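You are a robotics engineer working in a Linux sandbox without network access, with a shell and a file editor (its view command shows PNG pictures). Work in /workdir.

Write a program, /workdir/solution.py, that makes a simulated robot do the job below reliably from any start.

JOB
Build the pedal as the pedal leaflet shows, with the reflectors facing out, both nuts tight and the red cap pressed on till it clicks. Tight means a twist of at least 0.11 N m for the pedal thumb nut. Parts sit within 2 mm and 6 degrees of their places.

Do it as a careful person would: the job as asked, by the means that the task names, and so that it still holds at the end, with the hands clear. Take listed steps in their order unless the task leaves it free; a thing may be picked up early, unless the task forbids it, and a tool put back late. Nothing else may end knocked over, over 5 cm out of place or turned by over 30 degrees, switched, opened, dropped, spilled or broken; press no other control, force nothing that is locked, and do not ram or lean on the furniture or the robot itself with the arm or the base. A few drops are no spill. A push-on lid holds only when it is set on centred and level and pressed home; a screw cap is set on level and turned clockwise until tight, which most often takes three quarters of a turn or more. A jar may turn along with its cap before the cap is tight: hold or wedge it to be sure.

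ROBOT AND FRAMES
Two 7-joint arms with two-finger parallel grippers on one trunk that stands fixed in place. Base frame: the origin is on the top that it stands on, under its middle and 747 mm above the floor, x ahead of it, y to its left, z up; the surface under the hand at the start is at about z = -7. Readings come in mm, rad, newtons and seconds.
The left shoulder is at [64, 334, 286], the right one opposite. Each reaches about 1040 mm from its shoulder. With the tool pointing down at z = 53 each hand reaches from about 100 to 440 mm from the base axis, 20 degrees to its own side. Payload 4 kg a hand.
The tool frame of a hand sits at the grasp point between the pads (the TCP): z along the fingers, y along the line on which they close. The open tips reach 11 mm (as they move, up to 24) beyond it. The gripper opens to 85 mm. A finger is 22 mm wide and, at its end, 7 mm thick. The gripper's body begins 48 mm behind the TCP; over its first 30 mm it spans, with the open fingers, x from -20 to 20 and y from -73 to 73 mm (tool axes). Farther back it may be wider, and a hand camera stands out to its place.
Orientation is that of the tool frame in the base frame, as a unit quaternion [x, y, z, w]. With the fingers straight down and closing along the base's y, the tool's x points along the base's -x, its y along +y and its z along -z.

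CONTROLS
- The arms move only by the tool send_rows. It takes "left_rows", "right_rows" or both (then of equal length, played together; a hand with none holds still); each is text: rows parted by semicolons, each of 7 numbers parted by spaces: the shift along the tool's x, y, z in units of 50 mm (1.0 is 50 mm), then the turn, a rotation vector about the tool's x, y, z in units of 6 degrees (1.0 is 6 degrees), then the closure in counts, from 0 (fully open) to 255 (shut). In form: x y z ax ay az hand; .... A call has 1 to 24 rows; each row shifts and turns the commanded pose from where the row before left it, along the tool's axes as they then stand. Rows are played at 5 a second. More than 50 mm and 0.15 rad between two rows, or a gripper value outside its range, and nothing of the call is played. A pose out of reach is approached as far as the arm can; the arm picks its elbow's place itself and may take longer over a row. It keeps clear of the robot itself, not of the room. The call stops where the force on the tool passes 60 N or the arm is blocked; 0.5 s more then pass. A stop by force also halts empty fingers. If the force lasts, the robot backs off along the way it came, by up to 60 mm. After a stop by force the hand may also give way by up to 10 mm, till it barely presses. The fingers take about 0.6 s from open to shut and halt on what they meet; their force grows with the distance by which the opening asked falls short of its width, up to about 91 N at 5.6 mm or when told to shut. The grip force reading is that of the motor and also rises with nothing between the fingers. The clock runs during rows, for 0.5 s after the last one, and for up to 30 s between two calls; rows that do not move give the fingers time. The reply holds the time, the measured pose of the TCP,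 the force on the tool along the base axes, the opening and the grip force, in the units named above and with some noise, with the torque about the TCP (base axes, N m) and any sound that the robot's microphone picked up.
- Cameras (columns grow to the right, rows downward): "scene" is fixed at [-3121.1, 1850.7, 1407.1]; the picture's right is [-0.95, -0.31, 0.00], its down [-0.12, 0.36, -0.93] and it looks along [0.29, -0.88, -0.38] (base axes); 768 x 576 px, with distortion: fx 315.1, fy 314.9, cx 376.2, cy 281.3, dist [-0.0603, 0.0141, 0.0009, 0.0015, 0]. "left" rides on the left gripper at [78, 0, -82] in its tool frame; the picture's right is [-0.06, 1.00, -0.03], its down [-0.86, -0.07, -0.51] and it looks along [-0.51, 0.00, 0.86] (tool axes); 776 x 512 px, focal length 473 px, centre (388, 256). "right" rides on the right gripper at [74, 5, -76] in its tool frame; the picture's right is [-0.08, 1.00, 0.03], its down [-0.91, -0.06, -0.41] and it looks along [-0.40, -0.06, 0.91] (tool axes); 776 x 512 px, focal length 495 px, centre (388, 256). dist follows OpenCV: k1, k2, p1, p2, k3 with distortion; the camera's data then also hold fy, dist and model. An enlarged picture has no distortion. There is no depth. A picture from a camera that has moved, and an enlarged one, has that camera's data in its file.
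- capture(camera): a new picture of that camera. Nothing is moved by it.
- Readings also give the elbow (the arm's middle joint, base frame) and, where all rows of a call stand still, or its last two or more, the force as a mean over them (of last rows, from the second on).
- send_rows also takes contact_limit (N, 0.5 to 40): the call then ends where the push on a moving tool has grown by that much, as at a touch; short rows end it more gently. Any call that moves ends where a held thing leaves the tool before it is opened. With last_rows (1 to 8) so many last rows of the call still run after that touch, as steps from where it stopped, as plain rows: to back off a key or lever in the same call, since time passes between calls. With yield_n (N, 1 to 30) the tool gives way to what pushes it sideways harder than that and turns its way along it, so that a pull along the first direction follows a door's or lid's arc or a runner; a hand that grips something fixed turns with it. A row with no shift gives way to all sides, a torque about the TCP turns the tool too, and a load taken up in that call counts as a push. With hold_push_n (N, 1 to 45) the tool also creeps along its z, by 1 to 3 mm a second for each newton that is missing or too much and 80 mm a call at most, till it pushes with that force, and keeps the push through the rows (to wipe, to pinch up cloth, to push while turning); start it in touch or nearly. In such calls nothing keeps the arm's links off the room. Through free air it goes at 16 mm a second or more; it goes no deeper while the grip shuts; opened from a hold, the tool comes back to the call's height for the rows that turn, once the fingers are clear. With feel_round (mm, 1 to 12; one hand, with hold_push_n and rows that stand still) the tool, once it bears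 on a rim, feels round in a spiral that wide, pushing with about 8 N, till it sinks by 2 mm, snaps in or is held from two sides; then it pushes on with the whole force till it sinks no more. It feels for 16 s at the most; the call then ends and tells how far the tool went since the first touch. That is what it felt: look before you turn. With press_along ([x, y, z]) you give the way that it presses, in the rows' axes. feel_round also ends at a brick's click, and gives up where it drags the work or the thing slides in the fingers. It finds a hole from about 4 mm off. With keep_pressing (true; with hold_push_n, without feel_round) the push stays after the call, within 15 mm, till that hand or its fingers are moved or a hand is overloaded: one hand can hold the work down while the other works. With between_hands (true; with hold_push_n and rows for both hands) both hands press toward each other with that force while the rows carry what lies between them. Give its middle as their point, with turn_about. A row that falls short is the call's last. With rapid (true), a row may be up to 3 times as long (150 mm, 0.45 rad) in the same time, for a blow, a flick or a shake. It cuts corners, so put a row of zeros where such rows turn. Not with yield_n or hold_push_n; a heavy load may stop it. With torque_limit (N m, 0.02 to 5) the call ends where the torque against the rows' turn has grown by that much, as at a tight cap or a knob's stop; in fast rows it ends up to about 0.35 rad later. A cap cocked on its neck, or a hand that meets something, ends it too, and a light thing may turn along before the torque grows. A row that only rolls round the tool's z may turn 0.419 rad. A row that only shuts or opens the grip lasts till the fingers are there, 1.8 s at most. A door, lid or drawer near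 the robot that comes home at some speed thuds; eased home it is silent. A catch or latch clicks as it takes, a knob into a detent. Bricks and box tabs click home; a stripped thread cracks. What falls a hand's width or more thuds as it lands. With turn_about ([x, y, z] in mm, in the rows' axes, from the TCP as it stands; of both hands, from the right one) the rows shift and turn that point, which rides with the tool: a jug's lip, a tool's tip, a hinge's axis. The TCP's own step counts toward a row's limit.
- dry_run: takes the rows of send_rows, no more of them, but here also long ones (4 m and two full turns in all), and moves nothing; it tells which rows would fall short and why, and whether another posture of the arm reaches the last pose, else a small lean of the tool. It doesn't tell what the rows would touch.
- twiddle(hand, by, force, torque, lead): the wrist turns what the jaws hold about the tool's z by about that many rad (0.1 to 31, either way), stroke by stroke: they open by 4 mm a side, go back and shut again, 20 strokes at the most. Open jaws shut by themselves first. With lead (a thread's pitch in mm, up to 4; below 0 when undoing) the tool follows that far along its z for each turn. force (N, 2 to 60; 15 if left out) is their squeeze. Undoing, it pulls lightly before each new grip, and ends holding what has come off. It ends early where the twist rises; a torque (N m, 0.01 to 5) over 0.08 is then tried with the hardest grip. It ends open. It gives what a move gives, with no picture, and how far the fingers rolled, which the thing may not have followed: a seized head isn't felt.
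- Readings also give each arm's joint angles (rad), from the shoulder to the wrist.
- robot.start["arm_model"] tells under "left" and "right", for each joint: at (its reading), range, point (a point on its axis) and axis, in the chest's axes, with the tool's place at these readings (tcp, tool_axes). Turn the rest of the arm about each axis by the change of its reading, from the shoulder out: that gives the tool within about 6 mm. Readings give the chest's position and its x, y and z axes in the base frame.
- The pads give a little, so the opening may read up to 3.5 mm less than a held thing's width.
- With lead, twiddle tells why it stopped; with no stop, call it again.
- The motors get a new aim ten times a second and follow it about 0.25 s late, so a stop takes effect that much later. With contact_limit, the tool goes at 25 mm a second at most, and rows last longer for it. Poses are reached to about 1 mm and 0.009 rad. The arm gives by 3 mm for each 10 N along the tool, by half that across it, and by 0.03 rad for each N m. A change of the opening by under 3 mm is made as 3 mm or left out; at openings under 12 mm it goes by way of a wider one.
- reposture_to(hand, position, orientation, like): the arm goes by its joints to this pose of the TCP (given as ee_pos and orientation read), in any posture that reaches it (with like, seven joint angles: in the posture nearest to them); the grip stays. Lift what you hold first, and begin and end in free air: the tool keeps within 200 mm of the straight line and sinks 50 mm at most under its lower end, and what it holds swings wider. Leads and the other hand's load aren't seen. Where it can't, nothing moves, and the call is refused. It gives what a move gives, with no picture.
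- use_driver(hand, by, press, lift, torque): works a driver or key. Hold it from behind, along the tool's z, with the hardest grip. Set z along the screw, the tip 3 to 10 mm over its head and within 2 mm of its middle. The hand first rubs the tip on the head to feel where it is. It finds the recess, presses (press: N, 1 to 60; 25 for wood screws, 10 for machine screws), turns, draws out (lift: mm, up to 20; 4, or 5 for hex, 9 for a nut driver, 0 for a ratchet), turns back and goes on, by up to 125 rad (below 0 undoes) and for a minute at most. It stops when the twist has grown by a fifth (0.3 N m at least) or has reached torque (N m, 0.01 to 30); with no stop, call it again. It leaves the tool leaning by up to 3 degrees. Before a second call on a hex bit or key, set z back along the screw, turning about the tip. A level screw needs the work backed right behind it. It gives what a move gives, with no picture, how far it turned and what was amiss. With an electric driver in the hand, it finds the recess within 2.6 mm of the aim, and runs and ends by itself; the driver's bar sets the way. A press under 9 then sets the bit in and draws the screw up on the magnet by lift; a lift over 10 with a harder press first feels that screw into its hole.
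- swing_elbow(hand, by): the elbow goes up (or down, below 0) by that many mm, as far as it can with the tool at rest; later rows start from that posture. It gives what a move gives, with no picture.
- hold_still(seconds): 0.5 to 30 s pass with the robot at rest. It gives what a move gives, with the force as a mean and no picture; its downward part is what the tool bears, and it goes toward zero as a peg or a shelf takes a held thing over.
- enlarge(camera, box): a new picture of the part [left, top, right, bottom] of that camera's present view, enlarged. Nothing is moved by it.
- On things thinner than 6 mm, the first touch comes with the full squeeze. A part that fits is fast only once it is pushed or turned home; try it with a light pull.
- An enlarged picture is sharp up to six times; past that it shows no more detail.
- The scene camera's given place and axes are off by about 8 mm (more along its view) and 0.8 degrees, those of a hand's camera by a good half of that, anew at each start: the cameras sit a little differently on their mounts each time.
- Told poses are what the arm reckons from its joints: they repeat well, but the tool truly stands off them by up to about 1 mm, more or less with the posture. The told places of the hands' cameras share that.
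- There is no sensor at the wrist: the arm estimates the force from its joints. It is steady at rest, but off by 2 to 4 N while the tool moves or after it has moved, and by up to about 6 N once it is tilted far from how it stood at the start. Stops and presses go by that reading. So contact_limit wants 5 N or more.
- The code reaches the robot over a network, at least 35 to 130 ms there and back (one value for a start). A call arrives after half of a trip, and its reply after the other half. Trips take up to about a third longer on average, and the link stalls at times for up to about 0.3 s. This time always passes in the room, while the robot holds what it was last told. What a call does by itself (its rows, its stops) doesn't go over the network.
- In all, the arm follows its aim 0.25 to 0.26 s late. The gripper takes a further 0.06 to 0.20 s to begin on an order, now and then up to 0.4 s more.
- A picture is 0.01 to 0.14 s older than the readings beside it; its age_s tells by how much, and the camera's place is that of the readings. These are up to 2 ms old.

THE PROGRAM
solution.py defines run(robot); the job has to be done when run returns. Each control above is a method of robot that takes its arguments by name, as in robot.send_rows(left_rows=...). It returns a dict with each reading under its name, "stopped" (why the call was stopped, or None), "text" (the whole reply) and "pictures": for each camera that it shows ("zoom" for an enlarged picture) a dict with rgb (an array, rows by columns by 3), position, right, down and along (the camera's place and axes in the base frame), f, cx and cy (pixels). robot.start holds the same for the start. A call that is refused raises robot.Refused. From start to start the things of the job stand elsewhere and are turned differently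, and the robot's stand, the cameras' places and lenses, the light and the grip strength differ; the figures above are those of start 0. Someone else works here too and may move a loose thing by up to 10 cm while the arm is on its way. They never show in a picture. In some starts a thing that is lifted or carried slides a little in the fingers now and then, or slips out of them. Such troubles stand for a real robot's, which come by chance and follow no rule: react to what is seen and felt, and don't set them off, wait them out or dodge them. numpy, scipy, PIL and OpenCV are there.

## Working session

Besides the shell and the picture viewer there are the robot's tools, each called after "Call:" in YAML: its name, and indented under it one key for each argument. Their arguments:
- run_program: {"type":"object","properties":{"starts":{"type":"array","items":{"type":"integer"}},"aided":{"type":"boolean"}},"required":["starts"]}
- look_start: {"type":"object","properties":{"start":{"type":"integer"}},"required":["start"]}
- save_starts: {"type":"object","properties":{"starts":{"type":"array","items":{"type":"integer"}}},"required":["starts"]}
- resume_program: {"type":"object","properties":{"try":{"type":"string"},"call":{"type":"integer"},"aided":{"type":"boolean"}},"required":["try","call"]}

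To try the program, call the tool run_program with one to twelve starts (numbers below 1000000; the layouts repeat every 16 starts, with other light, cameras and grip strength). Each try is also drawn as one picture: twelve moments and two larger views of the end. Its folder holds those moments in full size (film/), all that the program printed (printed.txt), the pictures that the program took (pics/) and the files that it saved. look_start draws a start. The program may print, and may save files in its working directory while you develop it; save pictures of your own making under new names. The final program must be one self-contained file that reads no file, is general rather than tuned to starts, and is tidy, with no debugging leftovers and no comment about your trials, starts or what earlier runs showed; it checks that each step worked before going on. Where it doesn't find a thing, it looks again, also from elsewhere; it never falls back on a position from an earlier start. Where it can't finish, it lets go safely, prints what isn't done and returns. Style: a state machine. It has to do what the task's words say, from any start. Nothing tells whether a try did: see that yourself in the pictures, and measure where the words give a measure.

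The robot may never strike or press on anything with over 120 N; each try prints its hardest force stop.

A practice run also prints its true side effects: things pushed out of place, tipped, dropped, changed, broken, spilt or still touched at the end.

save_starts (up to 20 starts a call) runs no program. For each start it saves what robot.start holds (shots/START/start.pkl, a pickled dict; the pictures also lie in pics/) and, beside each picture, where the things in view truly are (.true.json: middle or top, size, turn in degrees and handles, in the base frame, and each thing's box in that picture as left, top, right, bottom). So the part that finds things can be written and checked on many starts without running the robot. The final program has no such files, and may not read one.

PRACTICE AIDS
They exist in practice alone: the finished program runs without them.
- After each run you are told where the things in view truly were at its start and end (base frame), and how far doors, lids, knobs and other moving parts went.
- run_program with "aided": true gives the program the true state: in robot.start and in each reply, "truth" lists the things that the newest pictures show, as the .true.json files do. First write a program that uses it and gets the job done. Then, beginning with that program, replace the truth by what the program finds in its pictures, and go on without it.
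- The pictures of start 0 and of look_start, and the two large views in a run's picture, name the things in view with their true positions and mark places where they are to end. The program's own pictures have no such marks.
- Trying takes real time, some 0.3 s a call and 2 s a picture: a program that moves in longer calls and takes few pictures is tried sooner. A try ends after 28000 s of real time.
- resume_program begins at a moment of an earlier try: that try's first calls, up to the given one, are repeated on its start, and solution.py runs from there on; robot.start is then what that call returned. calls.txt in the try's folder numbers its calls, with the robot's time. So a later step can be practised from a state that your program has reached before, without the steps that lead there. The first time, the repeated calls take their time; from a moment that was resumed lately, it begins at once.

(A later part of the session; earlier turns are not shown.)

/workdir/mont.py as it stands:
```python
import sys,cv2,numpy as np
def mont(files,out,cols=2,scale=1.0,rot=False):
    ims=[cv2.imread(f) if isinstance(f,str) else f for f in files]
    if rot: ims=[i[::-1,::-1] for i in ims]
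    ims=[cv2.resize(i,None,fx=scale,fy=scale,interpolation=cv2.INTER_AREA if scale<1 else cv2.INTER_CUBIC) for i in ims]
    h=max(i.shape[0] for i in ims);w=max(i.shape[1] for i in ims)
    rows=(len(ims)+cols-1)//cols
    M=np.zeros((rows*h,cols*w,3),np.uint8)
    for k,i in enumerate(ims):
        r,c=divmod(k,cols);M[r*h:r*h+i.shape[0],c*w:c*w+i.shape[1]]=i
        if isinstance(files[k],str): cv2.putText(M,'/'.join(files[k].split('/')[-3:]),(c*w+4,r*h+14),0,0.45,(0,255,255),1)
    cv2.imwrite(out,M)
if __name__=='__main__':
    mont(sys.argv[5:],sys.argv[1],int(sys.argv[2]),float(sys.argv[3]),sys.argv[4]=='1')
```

```bash
cd /workdir && ls && ls runs && wc -l src/*.py && cat src/a_geom.py src/b_shapes.py
```

```text
C3.npy
dev.py
devtail.py
dv.py
exp1.py
lib0.py
mont.py
pics
plot.py
poses3.pkl
runs
shots
solution.py
src
start0
t1.py
t2.py
t3.py
v
002_start0
003_start1
003_start16
003_start17
004_start2
004_start3
004_start4
004_start5
004_start6
004_start7
004_start8
005_start10
005_start11
005_start12
005_start13
005_start14
005_start15
005_start32
005_start33
005_start9
006_start3
007_start3
008_start3
009_start3
010_start3
  159 src/a_geom.py
  116 src/b_shapes.py
  202 src/c_fit.py
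  161 src/d_hand.py
  638 total
import functools

import cv2
import numpy as np
from scipy.spatial.transform import Rotation

# --------------------------------------------------------------------------- frames

X, Y, Z = np.eye(3)


def unit(v):
    return v / (np.linalg.norm(v, axis=-1, keepdims=True) + 1e-12)


def wrap(degrees, period=360.0):
    return (degrees + period / 2) % period - period / 2


def spin(degrees):
    """The rotation matrix of a rotation vector given in degrees."""
    return cv2.Rodrigues(np.radians(np.asarray(degrees, float)))[0]


def unspin(rotation):
    return Rotation.from_matrix(rotation).as_rotvec(degrees=True)


def frame(place=(0, 0, 0), rotation=None):
    pose = np.eye(4)
    pose[:3, 3] = place
    if rotation is not None:
        pose[:3, :3] = rotation
    return pose


def turn(degrees):
    return frame(rotation=spin(degrees))


def grow(scale):
    return np.diag([scale, scale, scale, 1.0])


def raised(pose, height):
    return frame(height * Z) @ pose


def carry(pose, points):
    return np.asarray(points, float) @ pose[:3, :3].T + pose[:3, 3]


def bearing_of(vector):
    return np.degrees(np.arctan2(vector[1], vector[0]))


def angle_between(a, b):
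    return np.degrees(np.arccos(np.clip(unit(a) @ unit(b), -1, 1)))


inv = np.linalg.inv

# --------------------------------------------------------------------------- shapes


def circle(radius, x=0.0, y=0.0, sides=40):
    angles = np.arange(sides) * 2 * np.pi / sides
    return np.c_[x + radius * np.cos(angles), y + radius * np.sin(angles)]


def rectangle(x0, x1, y0, y1):
    return np.array([[x0, y0], [x1, y0], [x1, y1], [x0, y1]], float)


def stadium(length, width):
    angles = np.linspace(-np.pi / 2, np.pi / 2, 15)
    end = np.c_[(length - width) / 2 + width / 2 * np.cos(angles), width / 2 * np.sin(angles)]
    return np.r_[end, -end]


class Shape:
    """A rigid thing: points along its edges, and the convex solids that can hide them."""

    def __init__(self, spacing):
        self.spacing = spacing
        self.points, self.tangents, self.side_a, self.side_b = (np.zeros((0, 3)) for _ in range(4))
        self.crease = np.zeros(0)
        self.solids = []

    def edge(self, start, end, side_a, side_b, crease=1.0):
        """An edge between two faces; crease is its weight where it is not on the outline."""
        start, end = np.asarray(start, float), np.asarray(end, float)
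        count = max(1, round(np.linalg.norm(end - start) / self.spacing))
        along = (np.arange(count)[:, None] + 0.5) / count
        self.points = np.r_[self.points, start + along * (end - start)]
        self.tangents = np.r_[self.tangents, [unit(end - start)] * count]
        self.side_a = np.r_[self.side_a, [side_a] * count]
        self.side_b = np.r_[self.side_b, [side_b] * count]
        self.crease = np.r_[self.crease, [crease] * count]
        return self

    def mark(self, outline, z, facing=1, weight=1.0):
        """A closed line on a level face: a hole's rim or a change of colour."""
        for a, b in zip(outline, np.roll(outline, -1, 0)):
            self.edge([*a, z], [*b, z], facing * Z, facing * Z, weight)
        return self

    @staticmethod
    def walls(outline, z0, z1, top):
        low = np.c_[outline, np.full(len(outline), z0)]
        high = np.c_[outline if top is None else top, np.full(len(outline), z1)]
        return low, high, unit(np.cross(np.roll(low, -1, 0) - low, high - low))

    def wire(self, outline, z0, z1, top=None, creases=(1.0, 1.0, 1.0)):
        """The edges of a prism or frustum; creases weigh its foot, side and top edges."""
        low, high, normals = self.walls(outline, z0, z1, top)
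        for i in range(len(low)):
            if creases[0] is not None:
                self.edge(low[i - 1], low[i], normals[i - 1], -Z, creases[0])
            if creases[2] is not None:
                self.edge(high[i - 1], high[i], normals[i - 1], Z, creases[2])
            sharp = normals[i - 1] @ normals[i] < 0.8
            self.edge(low[i], high[i], normals[i - 1], normals[i], creases[1] * sharp)
        return self

    def bulk(self, outline, z0, z1, top=None):
        low, _, normals = self.walls(outline, z0, z1, top)
        self.solids.append(np.r_[np.c_[normals, -np.sum(normals * low, 1)],
                                 [[0, 0, -1, z0], [0, 0, 1, -z1]]])
        return self

    def solid(self, outline, z0, z1, top=None, creases=(1.0, 1.0, 1.0)):
        return self.wire(outline, z0, z1, top, creases).bulk(outline, z0, z1, top)

    def weights(self, eye):
        """How well each edge point should show from the eye, hiding aside."""
        rays = eye - self.points
        a = np.sum(rays * self.side_a, 1) > 0
        b = np.sum(rays * self.side_b, 1) > 0
        return np.where(a != b, 1.0, self.crease * (a & b))

    def hides(self, points, eye, margin):
        """Which of the points the solids, swollen by the margin, hide from the eye."""
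        hidden = np.zeros(len(points), bool)
        for planes in self.solids:
            at_point = points @ planes[:, :3].T + planes[:, 3] - margin
            at_eye = planes[:, :3] @ eye + planes[:, 3] - margin
            change = at_point - at_eye
            crossing = at_point / np.where(np.abs(change) < 1e-9, 1e-9, change)
            enter = np.where(at_point > 0, np.where(at_eye > 0, 2, crossing), 0).max(1)
            leave = np.where((at_eye > 0) & (at_point <= 0), crossing, 1).min(1)
            hidden |= enter < leave
        return hidden

    def distance(self, points):
        """A lower bound of the points' distances from the solids; negative inside."""
        return np.min([(points @ p[:, :3].T + p[:, 3]).max(1) for p in self.solids], 0)


# --------------------------------------------------------------------------- the kit
# Nominal sizes in mm; the kit's common scale is measured. A part's frame stands on its
# underside, on the axis of its hole. The jig's frame lies on the lower plate, x along the rods.

ROD_X, ROD_TOP, SPINDLE_TOP, BODY_TOP, PLATE_TOP = 28.0, 78.3, 75.6, 64.0, 67.0
SLOT_X = 11.3
BOARD_Z, TABLE_Z = -41.2, -53.2
BOARD_OUTLINE = rectangle(-360, 360, -55, 165)


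def bearing_shape():
    shape = Shape(1.5).solid(circle(9.5), 0, 6.5, creases=(0.2, 0, 0.2))
    for radius in (8.26, 6.46):
        shape.mark(circle(radius), 6.5, 1, 2.0).mark(circle(radius), 0, -1, 2.0)
    return shape


def barrel_shape():
    shape = Shape(2.5).solid(circle(12.45), 0.3, 63.7, creases=(0.7, 0, 0.7))
    return shape.mark(circle(10.0), 63.8, 1, 0.7).mark(circle(10.0), 0.2, -1, 0.7)


def block_shape():
    half = np.array([(-11, -10), (15.2, -10), (15.2, -4.6), (13.45, -4.6), (13.45, -6.4), (9.15, -6.4)])
    shape = Shape(1.5).wire(np.r_[half, half[::-1] * [1, -1]], 0, 64, creases=(0.4, 0.2, 0.4))
    shape.bulk(rectangle(-11, 9.15, -10, 10), 0, 64)
    for y0, y1, lip0, lip1 in ((-10, -6.4, -10, -4.6), (6.4, 10, 4.6, 10)):
        shape.bulk(rectangle(0, 15.2, y0, y1), 0, 64).bulk(rectangle(13.45, 15.2, lip0, lip1), 0, 64)
    hole = rectangle(-2.85, 2.85, -2.85, 2.85)
    return shape.mark(hole, 64).mark(hole, 0, -1)


def plate_shape():
    shape = Shape(2.0).solid(stadium(90, 24), 0, 3, creases=(0.5, 0, 0.5))
    for hole in (circle(5.25, sides=20), circle(2.8, -ROD_X, sides=16), circle(2.8, ROD_X, sides=16)):
        shape.mark(hole, 3).mark(hole, 0, -1)
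    return shape


def nut_shape():
    shape = Shape(1.5).solid(circle(6.3), 0, 3.6, creases=(0.5, 0, None))
    shape.solid(circle(9.3), 3.5, 14, creases=(0.6, 0, 0.6))
    return shape.mark(circle(3.6, sides=24), 14).mark(circle(3.2, sides=24), 0, -1)


def cap_shape():
    shape = Shape(1.5).solid(circle(9), 0, 12, creases=(0.4, 0, 0))
    shape.solid(circle(9), 12, 14, circle(7.6), creases=(None, 0, 0.4))
    return shape.mark(circle(5.1, sides=24), 0, -1)


def jig_shape():
    shape = Shape(3.0).solid(stadium(90, 24), -3, 0, creases=(0, 0, 1))
    shape.solid(circle(4.87), 0, 73.8, creases=(0, 0, 0))
    shape.solid(circle(4.87, sides=24), 73.8, SPINDLE_TOP, circle(3.7, sides=24), creases=(None, 0, 0.5))
    for x in (-ROD_X, ROD_X):
        shape.solid(rectangle(x - 2.5, x + 2.5, -2.5, 2.5), 0, 63.6, creases=(0, 0.3, 0.3))
        shape.solid(circle(2.5, x, sides=20), 63.5, 76.6, creases=(None, 0, 0))
        shape.solid(circle(2.5, x, sides=12), 76.6, ROD_TOP, circle(1.5, x, sides=12), creases=(None, 0, 1))
    return shape


def stand_shape():
    """The jig's foot and the board that carries it."""
    shape = Shape(5.0).solid(rectangle(-64.7, 64.7, -44.7, 44.7), BOARD_Z, -21.6, creases=(0, 0, 0.4))
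    shape.spacing = 14.0
    return shape.solid(BOARD_OUTLINE, TABLE_Z, BOARD_Z, creases=(0, 0, 0))


JIG, STAND = jig_shape(), stand_shape()
SHAPES = {
    "bearing": bearing_shape(),
    "barrel": barrel_shape(),
    "block": block_shape(),
    "reflector": Shape(1.2).solid(rectangle(-1.75, 1.75, -6, 6), 0, 62, creases=(0.2, 0.1, 0.2)),
    "plate": plate_shape(),
    "nut": nut_shape(),
    "cap": cap_shape(),
}

# --------------------------------------------------------------------------- the gripper


def tip_reach(gap):
    """How far the finger tips stand beyond the TCP; they swing on 57.5 mm links."""
    return -33.3 + np.sqrt(57.5 ** 2 - (gap / 2 - 5.5) ** 2)


def finger_boxes(gap):
    """One finger as boxes in the tool frame: half width in x, then the spans in y and z."""
    y, tip = gap / 2, tip_reach(gap)
    return [(11, y, y + 6.6, tip - 37, tip - 2), (8.5, y, y + 6.6, tip - 37, tip),
            (8, y + 6, y + 13.5, tip - 40, tip - 6), (19.5, y + 1, y + 15, tip - 58, tip - 37.5),
            (14, y + 1, y + 32, tip - 58, tip - 40), (20, 0.6 * y, 0.5 * y + 52, -55, tip - 54)]


@functools.lru_cache(maxsize=None)
def jaws_shape(gap):
    shape = Shape(5.0).bulk(rectangle(-20, 20, -70, 70), -95, -48)
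    for half, y0, y1, z0, z1 in finger_boxes(gap):
        shape.bulk(rectangle(-half, half, y0, y1), z0, z1).bulk(rectangle(-half, half, -y1, -y0), z0, z1)
    return shape


def strip_shape():
    """The light flank of a finger pad that faces the camera, from the middle of the pad's tip."""
    shape = Shape(1.0)
    for y in (-2.5, 2.5):
        shape.edge([11, y, -36], [11, y, -11], X, X)
    shape.spacing = 0.25
    return shape.edge([11, -2, -36.7], [11, 2, -36.7], X, X).edge([10.3, -2, -1.7], [10.3, 2, -1.7], X, X)


STRIP = strip_shape()
```

```bash
cd /workdir && cat src/c_fit.py src/d_hand.py
```

```text
# --------------------------------------------------------------------------- pictures and edge fitting


class View:
    """One picture of a hand camera. The hand's correction turns the told camera into the true one."""

    def __init__(self, picture, hand, gap):
        self.hand, self.gap = hand, gap
        self.rgb = np.ascontiguousarray(picture["rgb"])
        self.focal = float(picture["f"])
        self.centre = np.array([picture["cx"], picture["cy"]], float) - 0.5
        self.size = np.array(self.rgb.shape[1::-1])
        self.told = camera_pose(picture)
        self.tone = np.log(cv2.GaussianBlur(self.rgb.astype(np.float32), (0, 0), 0.7) + 40)

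    @property
    def camera(self):
        return self.told @ self.hand.correction

    @property
    def tool(self):
        return self.told @ inv(self.hand.told_mount)

    def pixels(self, in_camera):
        return self.centre + self.focal * in_camera[..., :2] / np.maximum(in_camera[..., 2:], 1.0)

    def project(self, points):
        return self.pixels(carry(inv(self.camera), points))

    def holds(self, pixels, border=3):
        return np.all((pixels > border) & (pixels < self.size - 1 - border), -1)

    def fingers(self):
        return jaws_shape(round(self.gap * 2) / 2), self.tool


def camera_pose(picture):
    axes = np.array([picture["right"], picture["down"], picture["along"]], float).T
    return frame(picture["position"], Rotation.from_matrix(axes).as_matrix())


def sample(image, pixels):
    return cv2.remap(image, pixels.astype(np.float32), None, cv2.INTER_LINEAR,
                     borderMode=cv2.BORDER_REPLICATE)


class Sight:
    """A shape in one view; place(x) gives its pose in the camera for the unknowns x."""

    def __init__(self, view, shape, place, screens=()):
        self.view, self.shape, self.place = view, shape, place
        self.screens = [(other, inv(pose) @ view.camera) for other, pose in screens]

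    def visible(self, x):
        pose = self.place(x)
        eye = inv(pose)[:3, 3]
        weights = self.shape.weights(eye)
        chosen = np.flatnonzero(weights)
        points = carry(pose, self.shape.points[chosen])
        tangents = unit(self.shape.tangents[chosen] @ pose[:3, :3].T)
        across = np.linalg.norm(np.cross(tangents, unit(points)), axis=1)
        keep = (points[:, 2] > 20) & self.view.holds(self.view.pixels(points), 6) & (across > 0.15)
        keep &= ~self.shape.hides(self.shape.points[chosen], eye, -0.05)
        for other, from_camera in self.screens:
            keep &= ~other.hides(carry(from_camera, points), from_camera[:3, 3], 0.4)
        return chosen[keep], (weights[chosen] * across)[keep]

    def scan(self, x, sigma, offsets):
        """Edge strength across each visible edge point, at offsets given in mm at the thing.

        Returns the strengths, how each point moves across its edge with x (mm per sigma),
        the points' weights and the size of a pixel there."""
        chosen, weights = self.visible(x)
        if len(chosen) < 3:
            return None
        view, own = self.view, self.shape.points[chosen]
        pose = self.place(x)
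        points = carry(pose, own)
        pixels, grain = view.pixels(points), points[:, 2] / view.focal
        along = unit(view.pixels(carry(pose, own + 0.1 * self.shape.tangents[chosen])) - pixels)
        normal = along[:, ::-1] * [1, -1]
        moved = [view.pixels(carry(self.place(x + 0.01 * step), own)) - pixels for step in np.diag(sigma)]
        slopes = 100 * np.sum(np.array(moved) * normal, 2).T * grain[:, None]
        line = pixels[:, None] + (offsets / grain[:, None])[..., None] * normal[:, None]
        half = np.maximum(1.0, 0.7 * (offsets[1] - offsets[0]) / grain)[:, None, None] * normal[:, None]
        rise = sum(sample(view.tone, line + half + k * along[:, None])
                   - sample(view.tone, line - half + k * along[:, None]) for k in (-1.5, 0, 1.5)) / 3
        drift = sample(view.tone, line + along[:, None]) - sample(view.tone, line - along[:, None])
        return np.maximum(contrast(rise) - contrast(drift), 0), slopes, weights, grain


def contrast(change):
    """The size of a change of tone; a change of hue counts double, as shadows have little of it."""
    grey = change.mean(-1, keepdims=True)
    return np.sqrt(grey[..., 0] ** 2 + 4 * np.mean((change - grey) ** 2, -1))


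def scan_all(sights, x, sigma, offsets):
    scans = [s for s in (sight.scan(x, sigma, offsets) for sight in sights) if s is not None]
    return [np.concatenate(part) for part in zip(*scans)] if scans else None


def search_step(sights, x, sigma, reach):
    """The change of x, within about reach mm, that lays the most edge points on edges."""
    offsets = np.linspace(-1.4 * reach, 1.4 * reach, 57)
    scan = scan_all(sights, x, sigma, offsets)
    if scan is None:
        return np.zeros(len(x))
    strength, slopes, weights, _ = (part[::1 + len(scan[0]) // 500] for part in scan)
    merit = (strength / (strength + 0.1) * weights[:, None]).astype(np.float32)
    merit[:, [0, -1]] = merit.mean(1, keepdims=True)
    random = np.random.default_rng(0)
    stiffness = np.eye(len(x)) + slopes.T @ slopes / len(slopes) * len(x) * (1.6 / reach) ** 2
    spread = np.linalg.cholesky(inv(stiffness))
    best, rows = np.zeros((1, len(x))), np.arange(len(merit))
    for width, blur in ((1.0, 2.0), (0.4, 1.2), (0.15, 0.7)):
        tries = best[random.integers(len(best), size=900)] + width * random.normal(size=(900, len(x))) @ spread.T
        tries = np.r_[best, tries]
        columns = np.rint((tries @ slopes.T - offsets[0]) / (offsets[1] - offsets[0]))
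        soft = cv2.GaussianBlur(merit, (13, 1), blur)
        scores = soft[rows, np.clip(columns, 0, len(offsets) - 1).astype(int)].mean(1)
        best = tries[np.argsort(0.001 * np.sum(tries ** 2, 1) - scores)[:12]]
    return best[0] * sigma


def nearest_edges(strength, offsets, expected, tolerance):
    """For each edge point, the offset and strength of the likeliest edge near the expected offset."""
    before, here, after = strength[:, :-2], strength[:, 1:-1], strength[:, 2:]
    peak = (here >= before) & (here > after)
    shift = np.clip(0.5 * (before - after) / np.minimum(before - 2 * here + after, -1e-9), -0.5, 0.5)
    place = offsets[1:-1] + shift * (offsets[1] - offsets[0])
    merit = peak * here / (here + 0.3) * np.exp(-0.5 * ((place - expected[:, None]) / tolerance[:, None]) ** 2)
    pick = np.arange(len(merit)), merit.argmax(1)
    return place[pick], here[pick] * peak[pick]


def fit(sights, guess, sigma, reach, start=None):
    """Fit the unknowns to the edges in the pictures. Returns them and the share of edges found."""
    guess, sigma = np.array(guess, float), np.array(sigma, float)
    x = np.array(guess if start is None else start, float)
    while reach > 0.9:
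        x += search_step(sights, x, sigma, reach)
        reach /= 3
    quality = 0.0
    for slack in (2.0, 1.0):
        grain = max(np.linalg.norm(carry(s.place(x), s.shape.points.mean(0))) / s.view.focal for s in sights)
        offsets = np.linspace(-1, 1, 49) * max(1.2, 5 * grain)
        scan = scan_all(sights, x, sigma, offsets)
        if scan is None:
            return x, 0.0
        strength, slopes, weights, grains = scan
        tolerance = slack * np.hypot(0.15, 0.8 * grains)
        step = np.zeros(len(x))
        for _ in range(5):
            place, found = nearest_edges(strength, offsets, slopes @ step, tolerance)
            agree = found ** 2 / (found ** 2 + 0.05 ** 2) / (1 + ((place - slopes @ step) / tolerance) ** 4)
            trust = 0.3 * weights * agree / tolerance ** 2
            step = np.linalg.solve((slopes.T * trust) @ slopes + np.eye(len(x)),
                                   slopes.T @ (trust * place) - (x - guess) / sigma)
        x += step * sigma
        quality = np.sum(weights * agree) / (np.sum(weights) + 5)
    return x, quality


def nudged(pose, x, pivot=(0, 0, 0)):
    """The pose shifted by x[:3] and turned about its own pivot by x[3:6], along the outer axes."""
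    middle = carry(pose, pivot)
    return frame(middle + x[:3], spin(x[3:6])) @ frame(-middle) @ pose


def fit_pose(views, shape, pose, sigma, reach, screens=(), pivot=(0, 0, 0), scale=1.0):
    """Refine the pose of a thing that stands still. Returns the pose and the fit's quality."""
    sights = [Sight(view, shape, lambda x, back=inv(view.camera): back @ nudged(pose, x, pivot) @ grow(scale),
                    [view.fingers(), *screens]) for view in views]
    x, quality = fit(sights, np.zeros(6), np.maximum(sigma, 1e-3), reach)
    return nudged(pose, x, pivot), quality


CAMERA_SIGMA = np.array([3.0, 3.0, 6.0, 0.3, 0.3, 0.3])


def correction_of(x):
    return frame(x[:3], spin(x[3:6]))


def strip_sights(view, first, gap_index):
    """Both finger pads in a view; x[first:] corrects the camera and x[gap_index] the opening."""
    def place(x, side):
        gap = view.gap + x[gap_index]
        mount = view.hand.told_mount @ correction_of(x[first:])
        return inv(mount) @ frame([0, side * (gap / 2 + 3.95), tip_reach(gap)])
    return [Sight(view, STRIP, functools.partial(place, side=side)) for side in (-1, 1)]


def fit_camera_to_fingers(views):
    """Where a hand's camera truly sits, from pictures of its own fingers at several openings."""
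    sights = [sight for i, view in enumerate(views) for sight in strip_sights(view, 0, 6 + i)]
    sigma = np.r_[CAMERA_SIGMA, [0.25] * len(views)]
    starts = [np.r_[0, down, along, np.zeros(len(sigma) - 3)] for down in (0, -4, 4) for along in (0, -6, 6, -13, 13)]
    return max((fit(sights, 0 * sigma, sigma, 8, start) for start in starts), key=lambda result: result[1])


# --------------------------------------------------------------------------- the arms

WRIST_BACK, UPPER_ARM, FOREARM = 309.5, 420.8, 314.4


def tool_rotation(heading, pitch=0.0):
    """Fingers down with the camera toward the heading; pitch swings the fingers toward the camera."""
    return spin(heading * Z) @ np.diag([1.0, -1.0, -1.0]) @ spin(pitch * Y)


def heading_of(pose):
    return bearing_of(np.cross(Z, pose[:3, 1]))


def counts_of(gap):
    return int(np.clip(round(255 * (1 - gap / 85.0)), 0, 255))


class Trouble(Exception):
    """A step did not go as planned."""


class Hand:
    """One arm with its gripper and camera. aim is the commanded pose, pose the measured one."""

    def __init__(self, robot, name):
        self.robot, self.name = robot, name
        self.side = 1 if name == "left" else -1
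        start = robot.start
        foot, shoulder = np.array(start["arm_model"][name]["point"][:2]) + start["chest position"]
        self.shoulder = np.array([foot[0], foot[1], shoulder[2]])
        self.read(start)
        self.aim, self.readings = self.pose, 1
        self.counts = counts_of(self.gap)
        self.told_mount = inv(self.pose) @ camera_pose(start["pictures"][name])
        self.focal = float(start["pictures"][name]["f"])
        self.correction = np.eye(4)

    # ---- readings

    def read(self, reply):
        self.reply = reply
        rotation = Rotation.from_quat(reply[self.name + "_orientation"]).as_matrix()
        self.pose = frame(reply[self.name + "_ee_pos"], rotation)
        self.force = np.array(reply[self.name + "_wrist_force"], float)
        self.gap = float(reply[self.name + "_finger_gap"])
        self.squeeze = float(reply[self.name + "_gripper_force"])
        self.joints = np.array(reply[self.name + "_joint angles"], float)
        self.elbow = np.array(reply[self.name + "_elbow"], float)
        return reply

    @property
    def mount(self):
        return self.told_mount @ self.correction

    def capture(self):
        return View(self.robot.capture(camera=self.name)["pictures"][self.name], self, self.gap)

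    def zoom(self, points):
        """An enlarged picture that holds these points of the base frame."""
        seen = carry(inv(self.pose @ self.mount), points)
        size = np.array([776.0, 512.0])
        pixels = np.clip(size / 2 + self.focal * seen[:, :2] / np.maximum(seen[:, 2:], 1), 0, size)
        span = size * np.clip(np.max((np.ptp(pixels, axis=0) + 24) / size), 1 / 5, 1)
        corner = np.clip((pixels.min(0) + pixels.max(0) - span) / 2, 0, size - span)
        box = [int(v) for v in (*corner, *(corner + span))]
        return View(self.robot.enlarge(camera=self.name, box=box)["pictures"]["zoom"], self, self.gap)

    # ---- kinematics

    def posture(self, pose):
        """Elbow-up joint angles for a tool pose, the elbow's place and the wrist's distance."""
        reach = pose[:3, 3] - WRIST_BACK * pose[:3, 2] - self.shoulder
        length = np.linalg.norm(reach)
        outward = unit(reach * [1, 1, 0])
        hinge = np.array([-outward[1], outward[0], 0])
        bend = np.arccos(np.clip((length ** 2 - UPPER_ARM ** 2 - FOREARM ** 2) / (2 * UPPER_ARM * FOREARM), -1, 1))
        lean = np.arccos(reach[2] / length) - np.arctan2(FOREARM * np.sin(bend), UPPER_ARM + FOREARM * np.cos(bend))
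        forearm = np.sin(lean + bend) * outward + np.cos(lean + bend) * Z
        inward = np.cos(lean + bend) * outward - np.sin(lean + bend) * Z
        fingers = pose[:3, 2]
        joints = [-self.side * np.arctan2(outward[1], outward[0]), lean, 0.0, bend,
                  self.side * np.arctan2(fingers @ hinge, fingers @ inward),
                  np.arccos(np.clip(fingers @ forearm, -1, 1)),
                  -self.side * np.arctan2(forearm @ pose[:3, 1], forearm @ pose[:3, 0])]
        return np.array(joints), self.shoulder + UPPER_ARM * (np.sin(lean) * outward + np.cos(lean) * Z), length

    def wound_heading(self, pose):
        """The tool's heading, counted so that the wrist never winds through its stop."""
        outward = bearing_of(pose[:3, 3] - WRIST_BACK * pose[:3, 2] - self.shoulder)
        return outward + wrap(heading_of(pose) - outward)

    def line(self, start, goal, step):
        """Poses from start to goal, one for each row."""
        headings = self.wound_heading(start), self.wound_heading(goal)
        leans = [tool_rotation(h).T @ pose[:3, :3] for h, pose in zip(headings, (start, goal))]
        swing, shift = unspin(leans[0].T @ leans[1]), goal[:3, 3] - start[:3, 3]
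        angle = np.hypot(np.linalg.norm(swing), headings[1] - headings[0])
        count = int(np.ceil(max(np.linalg.norm(shift) / step, angle / 7.5, 1e-6)))
        return [frame(start[:3, 3] + t * shift,
                      tool_rotation(headings[0] + t * (headings[1] - headings[0])) @ leans[0] @ spin(t * swing))
                for t in np.arange(1, count + 1) / count]

    def route(self, goals, step, start=None):
        poses = [self.aim if start is None else start]
        for goal in goals:
            poses += self.line(poses[-1], goal, step)
        return poses[1:]

    # ---- motion

    def rows(self, poses):
        rows, last = [], self.aim
        for pose in poses:
            change = inv(last) @ pose
            numbers = [*(change[:3, 3] / 50), *(unspin(change[:3, :3]) / 6)]
            rows.append(" ".join(f"{v:.6f}" for v in numbers) + f" {self.counts}")
            last = pose
        return {self.name + "_rows": "; ".join(rows)}

    def play(self, poses, **options):
        """Play one row for each pose. Returns why the robot stopped, or None."""
        for first in range(0, len(poses), 24):
            batch = poses[first:first + 24]
            reply = self.read(self.robot.send_rows(**self.rows(batch), **options))
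            self.aim = batch[-1]
            if reply["stopped"] or "hold_push_n" in options:
                self.forget_aim()
            if reply["stopped"]:
                return reply["stopped"]
        return None

    def forget_aim(self):
        self.aim, self.readings = self.pose, 0

    def miss(self, goal):
        """How far the tool stands from a pose, in mm, with 1 mm for each degree."""
        change = inv(goal) @ self.pose
        return np.linalg.norm(change[:3, 3]) + np.linalg.norm(unspin(change[:3, :3]))

    def go(self, *goals, step=40.0, **options):
        """Move through free air. Each arrival also sharpens the estimate of the commanded pose."""
        stopped = self.play(self.route(goals, step) + [goals[-1]], **options)
        if stopped:
            raise Trouble(f"the {self.name} arm was stopped on its way: {stopped}")
        for _ in range(3):
            self.readings = min(self.readings + 1, 4) if self.miss(goals[-1]) < 3 else 1
            change = inv(self.aim) @ self.pose
            self.aim = self.aim @ frame(change[:3, 3] / self.readings, spin(unspin(change[:3, :3]) / self.readings))
            if self.miss(goals[-1]) < 3:
                return
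            if self.miss(goals[-1]) > 25:
                break
            self.play(self.route(goals[-1:], 10.0) + [goals[-1]])
        raise Trouble(f"the {self.name} arm fell short of its aim")

    def open_to(self, gap):
        self.counts = counts_of(gap)
        self.play([self.aim])
```

```bash
cd /workdir && cat devtail.py exp1.py dev.py dv.py
```

```text
# ---------------- development harness
import pickle, time
np.set_printoptions(precision=2, suppress=True, linewidth=220)
LOG = open('log.txt', 'w')
def log(*a): print(*a, file=LOG, flush=True)
def short(h):
    r = h.reply
    return 'p%s F%s Tz%.2f gap%.1f sq%.0f %s' % (h.pose[:3, 3], h.force, r[h.name + '_ft_torque'][2], h.gap, h.squeeze, [l[:150] for l in r['text'].split('\n') if not l.startswith(('left_', 'right_', 'chest', 'time_s')) and 'joints allow' not in l] or '')
def ps(P): return '%s yaw%.1f tilt%s' % (P[:3, 3], bearing_of(P[:3, 0]), np.degrees(P[:2, 2]).round(1))
class Spy:
    def __init__(s, robot):
        s.r = robot; s.start = robot.start; s.Refused = robot.Refused; s.n = 0; s.calls = 0; s.last = robot.start; s.truth = robot.start.get('truth'); s.full = open('moves.txt', 'w')
    def __getattr__(s, name):
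        f = getattr(s.r, name)
        def call(**k):
            r = f(**k); s.calls += 1
            if name in ('capture', 'enlarge'):
                pic = dict(list(r['pictures'].values())[0]); pic['rgb'] = cv2.imencode('.png', pic['rgb'], [cv2.IMWRITE_PNG_COMPRESSION, 1])[1]
                d = {a: v for a, v in s.last.items() if a not in ('pictures', 'arm_model')}
                s.truth = d['truth'] = r.get('truth'); d['pic'] = pic; d['hand'] = k['camera']; d['box'] = k.get('box')
                pickle.dump(d, open('s%03d_%s.pkl' % (s.n, k['camera']), 'wb')); s.n += 1
                print(s.calls, name, 'pic', s.n - 1, file=s.full, flush=True)
            elif name == 'dry_run':
                print(s.calls, name, r['text'][:300], file=s.full, flush=True)
            else:
                s.last = r
                h = k.get('hand') or ('left' if 'left_rows' in k else 'right')
                rows = k.get(h + '_rows', '')
                print(s.calls, 't%.0f' % r['time_s'], name[:7], h[0], rows.count(';') + 1, rows.split(' ')[-1], {a: b for a, b in k.items() if 'rows' not in a and a not in ('hand', 'position', 'orientation', 'like')} or '', r[h + '_ee_pos'], 'F', r[h + '_wrist_force'], 'g', r[h + '_finger_gap'], r[h + '_gripper_force'], 'q', np.array(r[h + '_joint angles']),
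                      [l[:220] for l in r['text'].split('\n') if not l.startswith(('left_', 'right_', 'chest', 'time_s')) and 'joints allow' not in l] or '', file=s.full, flush=True)
            return r
        return call
def run(robot):
    robot=Spy(robot); L,Rr=Hand(robot,'left'),Hand(robot,'right'); h=L
    T=lambda p,psi,pit=0: frame(p,tool_rotation(psi,pit))
    Rr.go(T([150,-660,330],-75)); h.go(T([260,0,300],-84))
    log(h.joints,h.posture(h.pose)[0],Rr.joints,Rr.posture(Rr.pose)[0])
    vs=[]
    for g in (85,50,20): h.open_to(g); vs.append(h.capture())
    x,q=fit_camera_to_fingers(vs); h.correction=correction_of(x); log('cal',x,q)
    s=0.995; J=frame([213,-18,50],spin([0,0,-84.2]))
    def tr(name): log('   truth',[(t['centre'],t['yaw'],t['tilt']) for t in robot.truth if name in t['name']])
    def find(kind,P,psi):
        h.go(T([*P[:2,3],200],psi)); sh=SHAPES[kind]; top=sh.points[:,2].max()
        v=[h.zoom(carry(P,sh.points))]; h.go(T(P[:3,3]+[0,0,top+45],psi)); v.append(h.zoom(carry(P,sh.points)))
        P,q=fit_pose(v,sh,P,[2,2,1,0,0,3 if kind in('block','reflector','plate') else 0],3,scale=s); log(kind,'found',ps(P),q); return P
    def pick(kind,P,rel,tipz,width,psi=None):
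        h.open_to(width+16); psi0=bearing_of(P[:3,0])+rel
        P=find(kind,P,psi0); G=P@T([0,0,tipz+tip_reach(width)],rel)
        h.go(G,step=10); h.open_to(width-4); O=inv(h.pose)@P; log('grip',short(h))
        h.go(raised(G,15),step=5); h.go(raised(G,215-G[2,3])); return O
    def inhand(kind,O):
        sh=SHAPES[kind]; v=h.zoom(carry(h.pose@O,sh.points)); piv=carry(inv(O),[0,0,20])
        S=[Sight(v,sh,lambda x:inv(h.mount)@nudged(O,x,piv)@grow(s),[v.fingers()])]
        x,q=fit(S,np.zeros(6),[.7,1,.7,.7,1.5,1.5 if kind in('block','reflector','plate') else .001],2); log('inhand',x,q); return nudged(O,x,piv)
    def rejig():
        nonlocal J
        v=h.zoom(carry(J,JIG.points)); J,q=fit_pose([v],JIG,J,[.7,.7,.2,0,0,.3],1.5,scale=s); log('jig',ps(J),q)
    def insert(kind,O,seat,entry,depth,lim=8):
        seat=seat.copy(); seat[:3,3]*=s
        G=lambda z: J@raised(seat,z*s-seat[2,3])@inv(O)
        g=G(entry); h.go(raised(g,max(215-g[2,3],15))); O=inhand(kind,O)
        h.go(G(entry+8),step=10)
        for k in range(4):
            h.go(G(entry+2),step=3); log(' hover err',(h.pose@O)[:3,3]-(G(entry+2)@O)[:3,3],short(h)); h.zoom(carry(J,JIG.points[JIG.points[:,2]>55]))
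            st=h.play(h.route([G(entry-6)],1.0),contact_limit=lim); log(' entry',(inv(J)@h.pose@O)[:3,3],short(h))
            if not st: break
            h.zoom(carry(J,JIG.points[JIG.points[:,2]>55])); h.go(G(entry+5),step=3)
        else: return O
        st=h.play(h.route([G(depth)],3.0)+[G(depth)],contact_limit=15); log(' down',(inv(J)@h.pose@O)[:3,3],short(h)); return O
    def release(name,by=8):
        h.open_to(h.gap+by); log(' open',short(h)); h.go(raised(h.aim,215-h.aim[2,3]),step=15); h.zoom(carry(J,JIG.points)); tr(name)
    F=lambda x,y,z,a: frame([x,y,z],spin([0,0,a]))
    h.go(T([213,-18,190],-84)); rejig()
    O=pick('bearing',F(210,-178,17,-84),0,0.3,19); insert('bearing',O,F(0,0,0,0),SPINDLE_TOP,10); release('bearing')
    O=pick('barrel',F(207,-317,9,-30),0,46,25); insert('barrel',O,F(0,0,0,0),SPINDLE_TOP,-3); release('barrel')
    O=pick('bearing',F(217,-248,17,-84),0,0.3,19); insert('bearing',O,F(0,0,0,0),SPINDLE_TOP,64.5); release('bearing')
    O=pick('block',F(294,-152,9,-177),180,46,20); insert('block',O,F(-28,0,0,180),ROD_TOP,-3); release('block')
    O=pick('block',F(219.6,183.4,9,-139),0,46,20) if 0 else None
    O=pick('reflector',F(253,174,9,97),180,48,12); insert('reflector',O,F(-28-SLOT_X,0,0,180),BODY_TOP,18); release('reflector')
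    O=pick('plate',F(352,-229,21,112-180),0,-2,24); insert('plate',O,F(0,0,0,0),ROD_TOP,67); release('plate')
    O=pick('nut',F(308,-234,9,-84),0,3.5,18.6); insert('nut',O,F(28,0,0,0),ROD_TOP,60,15)
import glob,functools,pickle,json,sys,time
for _f in sorted(glob.glob('/workdir/src/*.py')): exec(compile(open(_f).read(),_f,'exec'))
from dv import load,shots
from mont import mont
class FH:
    def __init__(s,name): s.name=name; s.correction=np.eye(4); s.told_mount=None
def views(run):
    S=shots(run); H={n:FH(n) for n in ('left','right')}; V=[]
    for n in H:
        M=[inv(frame(d[n+'_ee_pos'],Rotation.from_quat(d[n+'_orientation']).as_matrix()))@camera_pose(d['pic']) for d in S if d['hand']==n]
        if M: H[n].told_mount=frame(np.median([m[:3,3] for m in M],0),Rotation.from_matrix([m[:3,:3] for m in M]).mean().as_matrix())
    for d in S:
        v=View(d['pic'],H[d['hand']],d[d['hand']+'_finger_gap']); v.d=d; V.append(v)
    return V,H
def draw(view,items,k=1,im=None,crop=None,screens=()):
    im=cv2.resize(view.rgb[:,:,::-1],None,fx=k,fy=k,interpolation=cv2.INTER_CUBIC) if im is None else im
    allp=[]
    for shape,pose in items:
        ch,w=Sight(view,shape,lambda x:inv(view.camera)@pose,screens).visible(None)
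        P=(view.project(carry(pose,shape.points[ch]))+.5)*k-.5; allp+=list(P)
        for p in P: cv2.circle(im,(int(p[0]*16),int(p[1]*16)),12,(0,255,0),-1,cv2.LINE_AA,4)
    if crop and allp:
        c=(np.min(allp,0)+np.max(allp,0))/2; r=max(np.ptp(allp,axis=0).max()/2*1.25,20)
        M=np.array([[crop/2/r,0,crop/2-c[0]*crop/2/r],[0,crop/2/r,crop/2-c[1]*crop/2/r]]); im=cv2.warpAffine(im,M,(crop,crop),flags=cv2.INTER_AREA)
    return im
def rectify(view,pose,xr,yr,res,grid=True,gain=1):
    xs=np.arange(xr[0],xr[1],1/res);ys=np.arange(yr[1],yr[0],-1/res)
    G=np.stack([*np.meshgrid(xs,ys),np.zeros((len(ys),len(xs)))],-1)
    im=np.ascontiguousarray(sample(view.rgb,view.project(carry(pose,G)))[:,:,::-1])
    if gain!=1: im=(255*(im/255.)**(1/gain)).astype(np.uint8)
    if grid:
        st=1 if res>=12 else 5
        for x in range(int(np.ceil(xr[0]/st))*st,int(xr[1])+1,st):
            for y in range(int(np.ceil(yr[0]/st))*st,int(yr[1])+1,st):
                p=(int(round((x-xr[0])*res)),int(round((yr[1]-y)*res))); big=x%(5*st)==0 and y%(5*st)==0
                cv2.circle(im,p,2 if big else 0,(0,255,255) if big else (0,255,0),-1)
                if big: cv2.putText(im,'%d,%d'%(x,y),(p[0]+2,p[1]-2),0,.33,(0,255,255))
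    return im
import pickle,glob,cv2,numpy as np,json,sys
from mont import mont
np.set_printoptions(precision=2,suppress=True,linewidth=200)
def load(f):
    d=pickle.load(open(f,'rb'))
    if d['pic']['rgb'].ndim<3: d['pic']['rgb']=cv2.imdecode(d['pic']['rgb'],1)
    d['file']=f
    return d
def shots(run): return [load(f) for f in sorted(glob.glob(f'runs/{run}/s[0-9]*.pkl'))]
def bgr(d):
    im=np.ascontiguousarray(d['pic']['rgb'][:,:,::-1]); cv2.putText(im,d['file'][5:-4],(4,14),0,0.45,(0,255,255),1); return im
if __name__=='__main__':
    # dv.py cols scale run idx,idx,.. [run idx,..]
    ims=[]
    for run,idx in zip(sys.argv[3::2],sys.argv[4::2]):
        fs=sorted(glob.glob(f'runs/{run}/s[0-9]*.pkl'))
        ims+=[bgr(load(fs[int(i)])) for i in idx.split(',')] if idx!='all' else [bgr(load(f)) for f in fs]
    mont(ims,'v/a.png',int(sys.argv[1]),float(sys.argv[2]))
```

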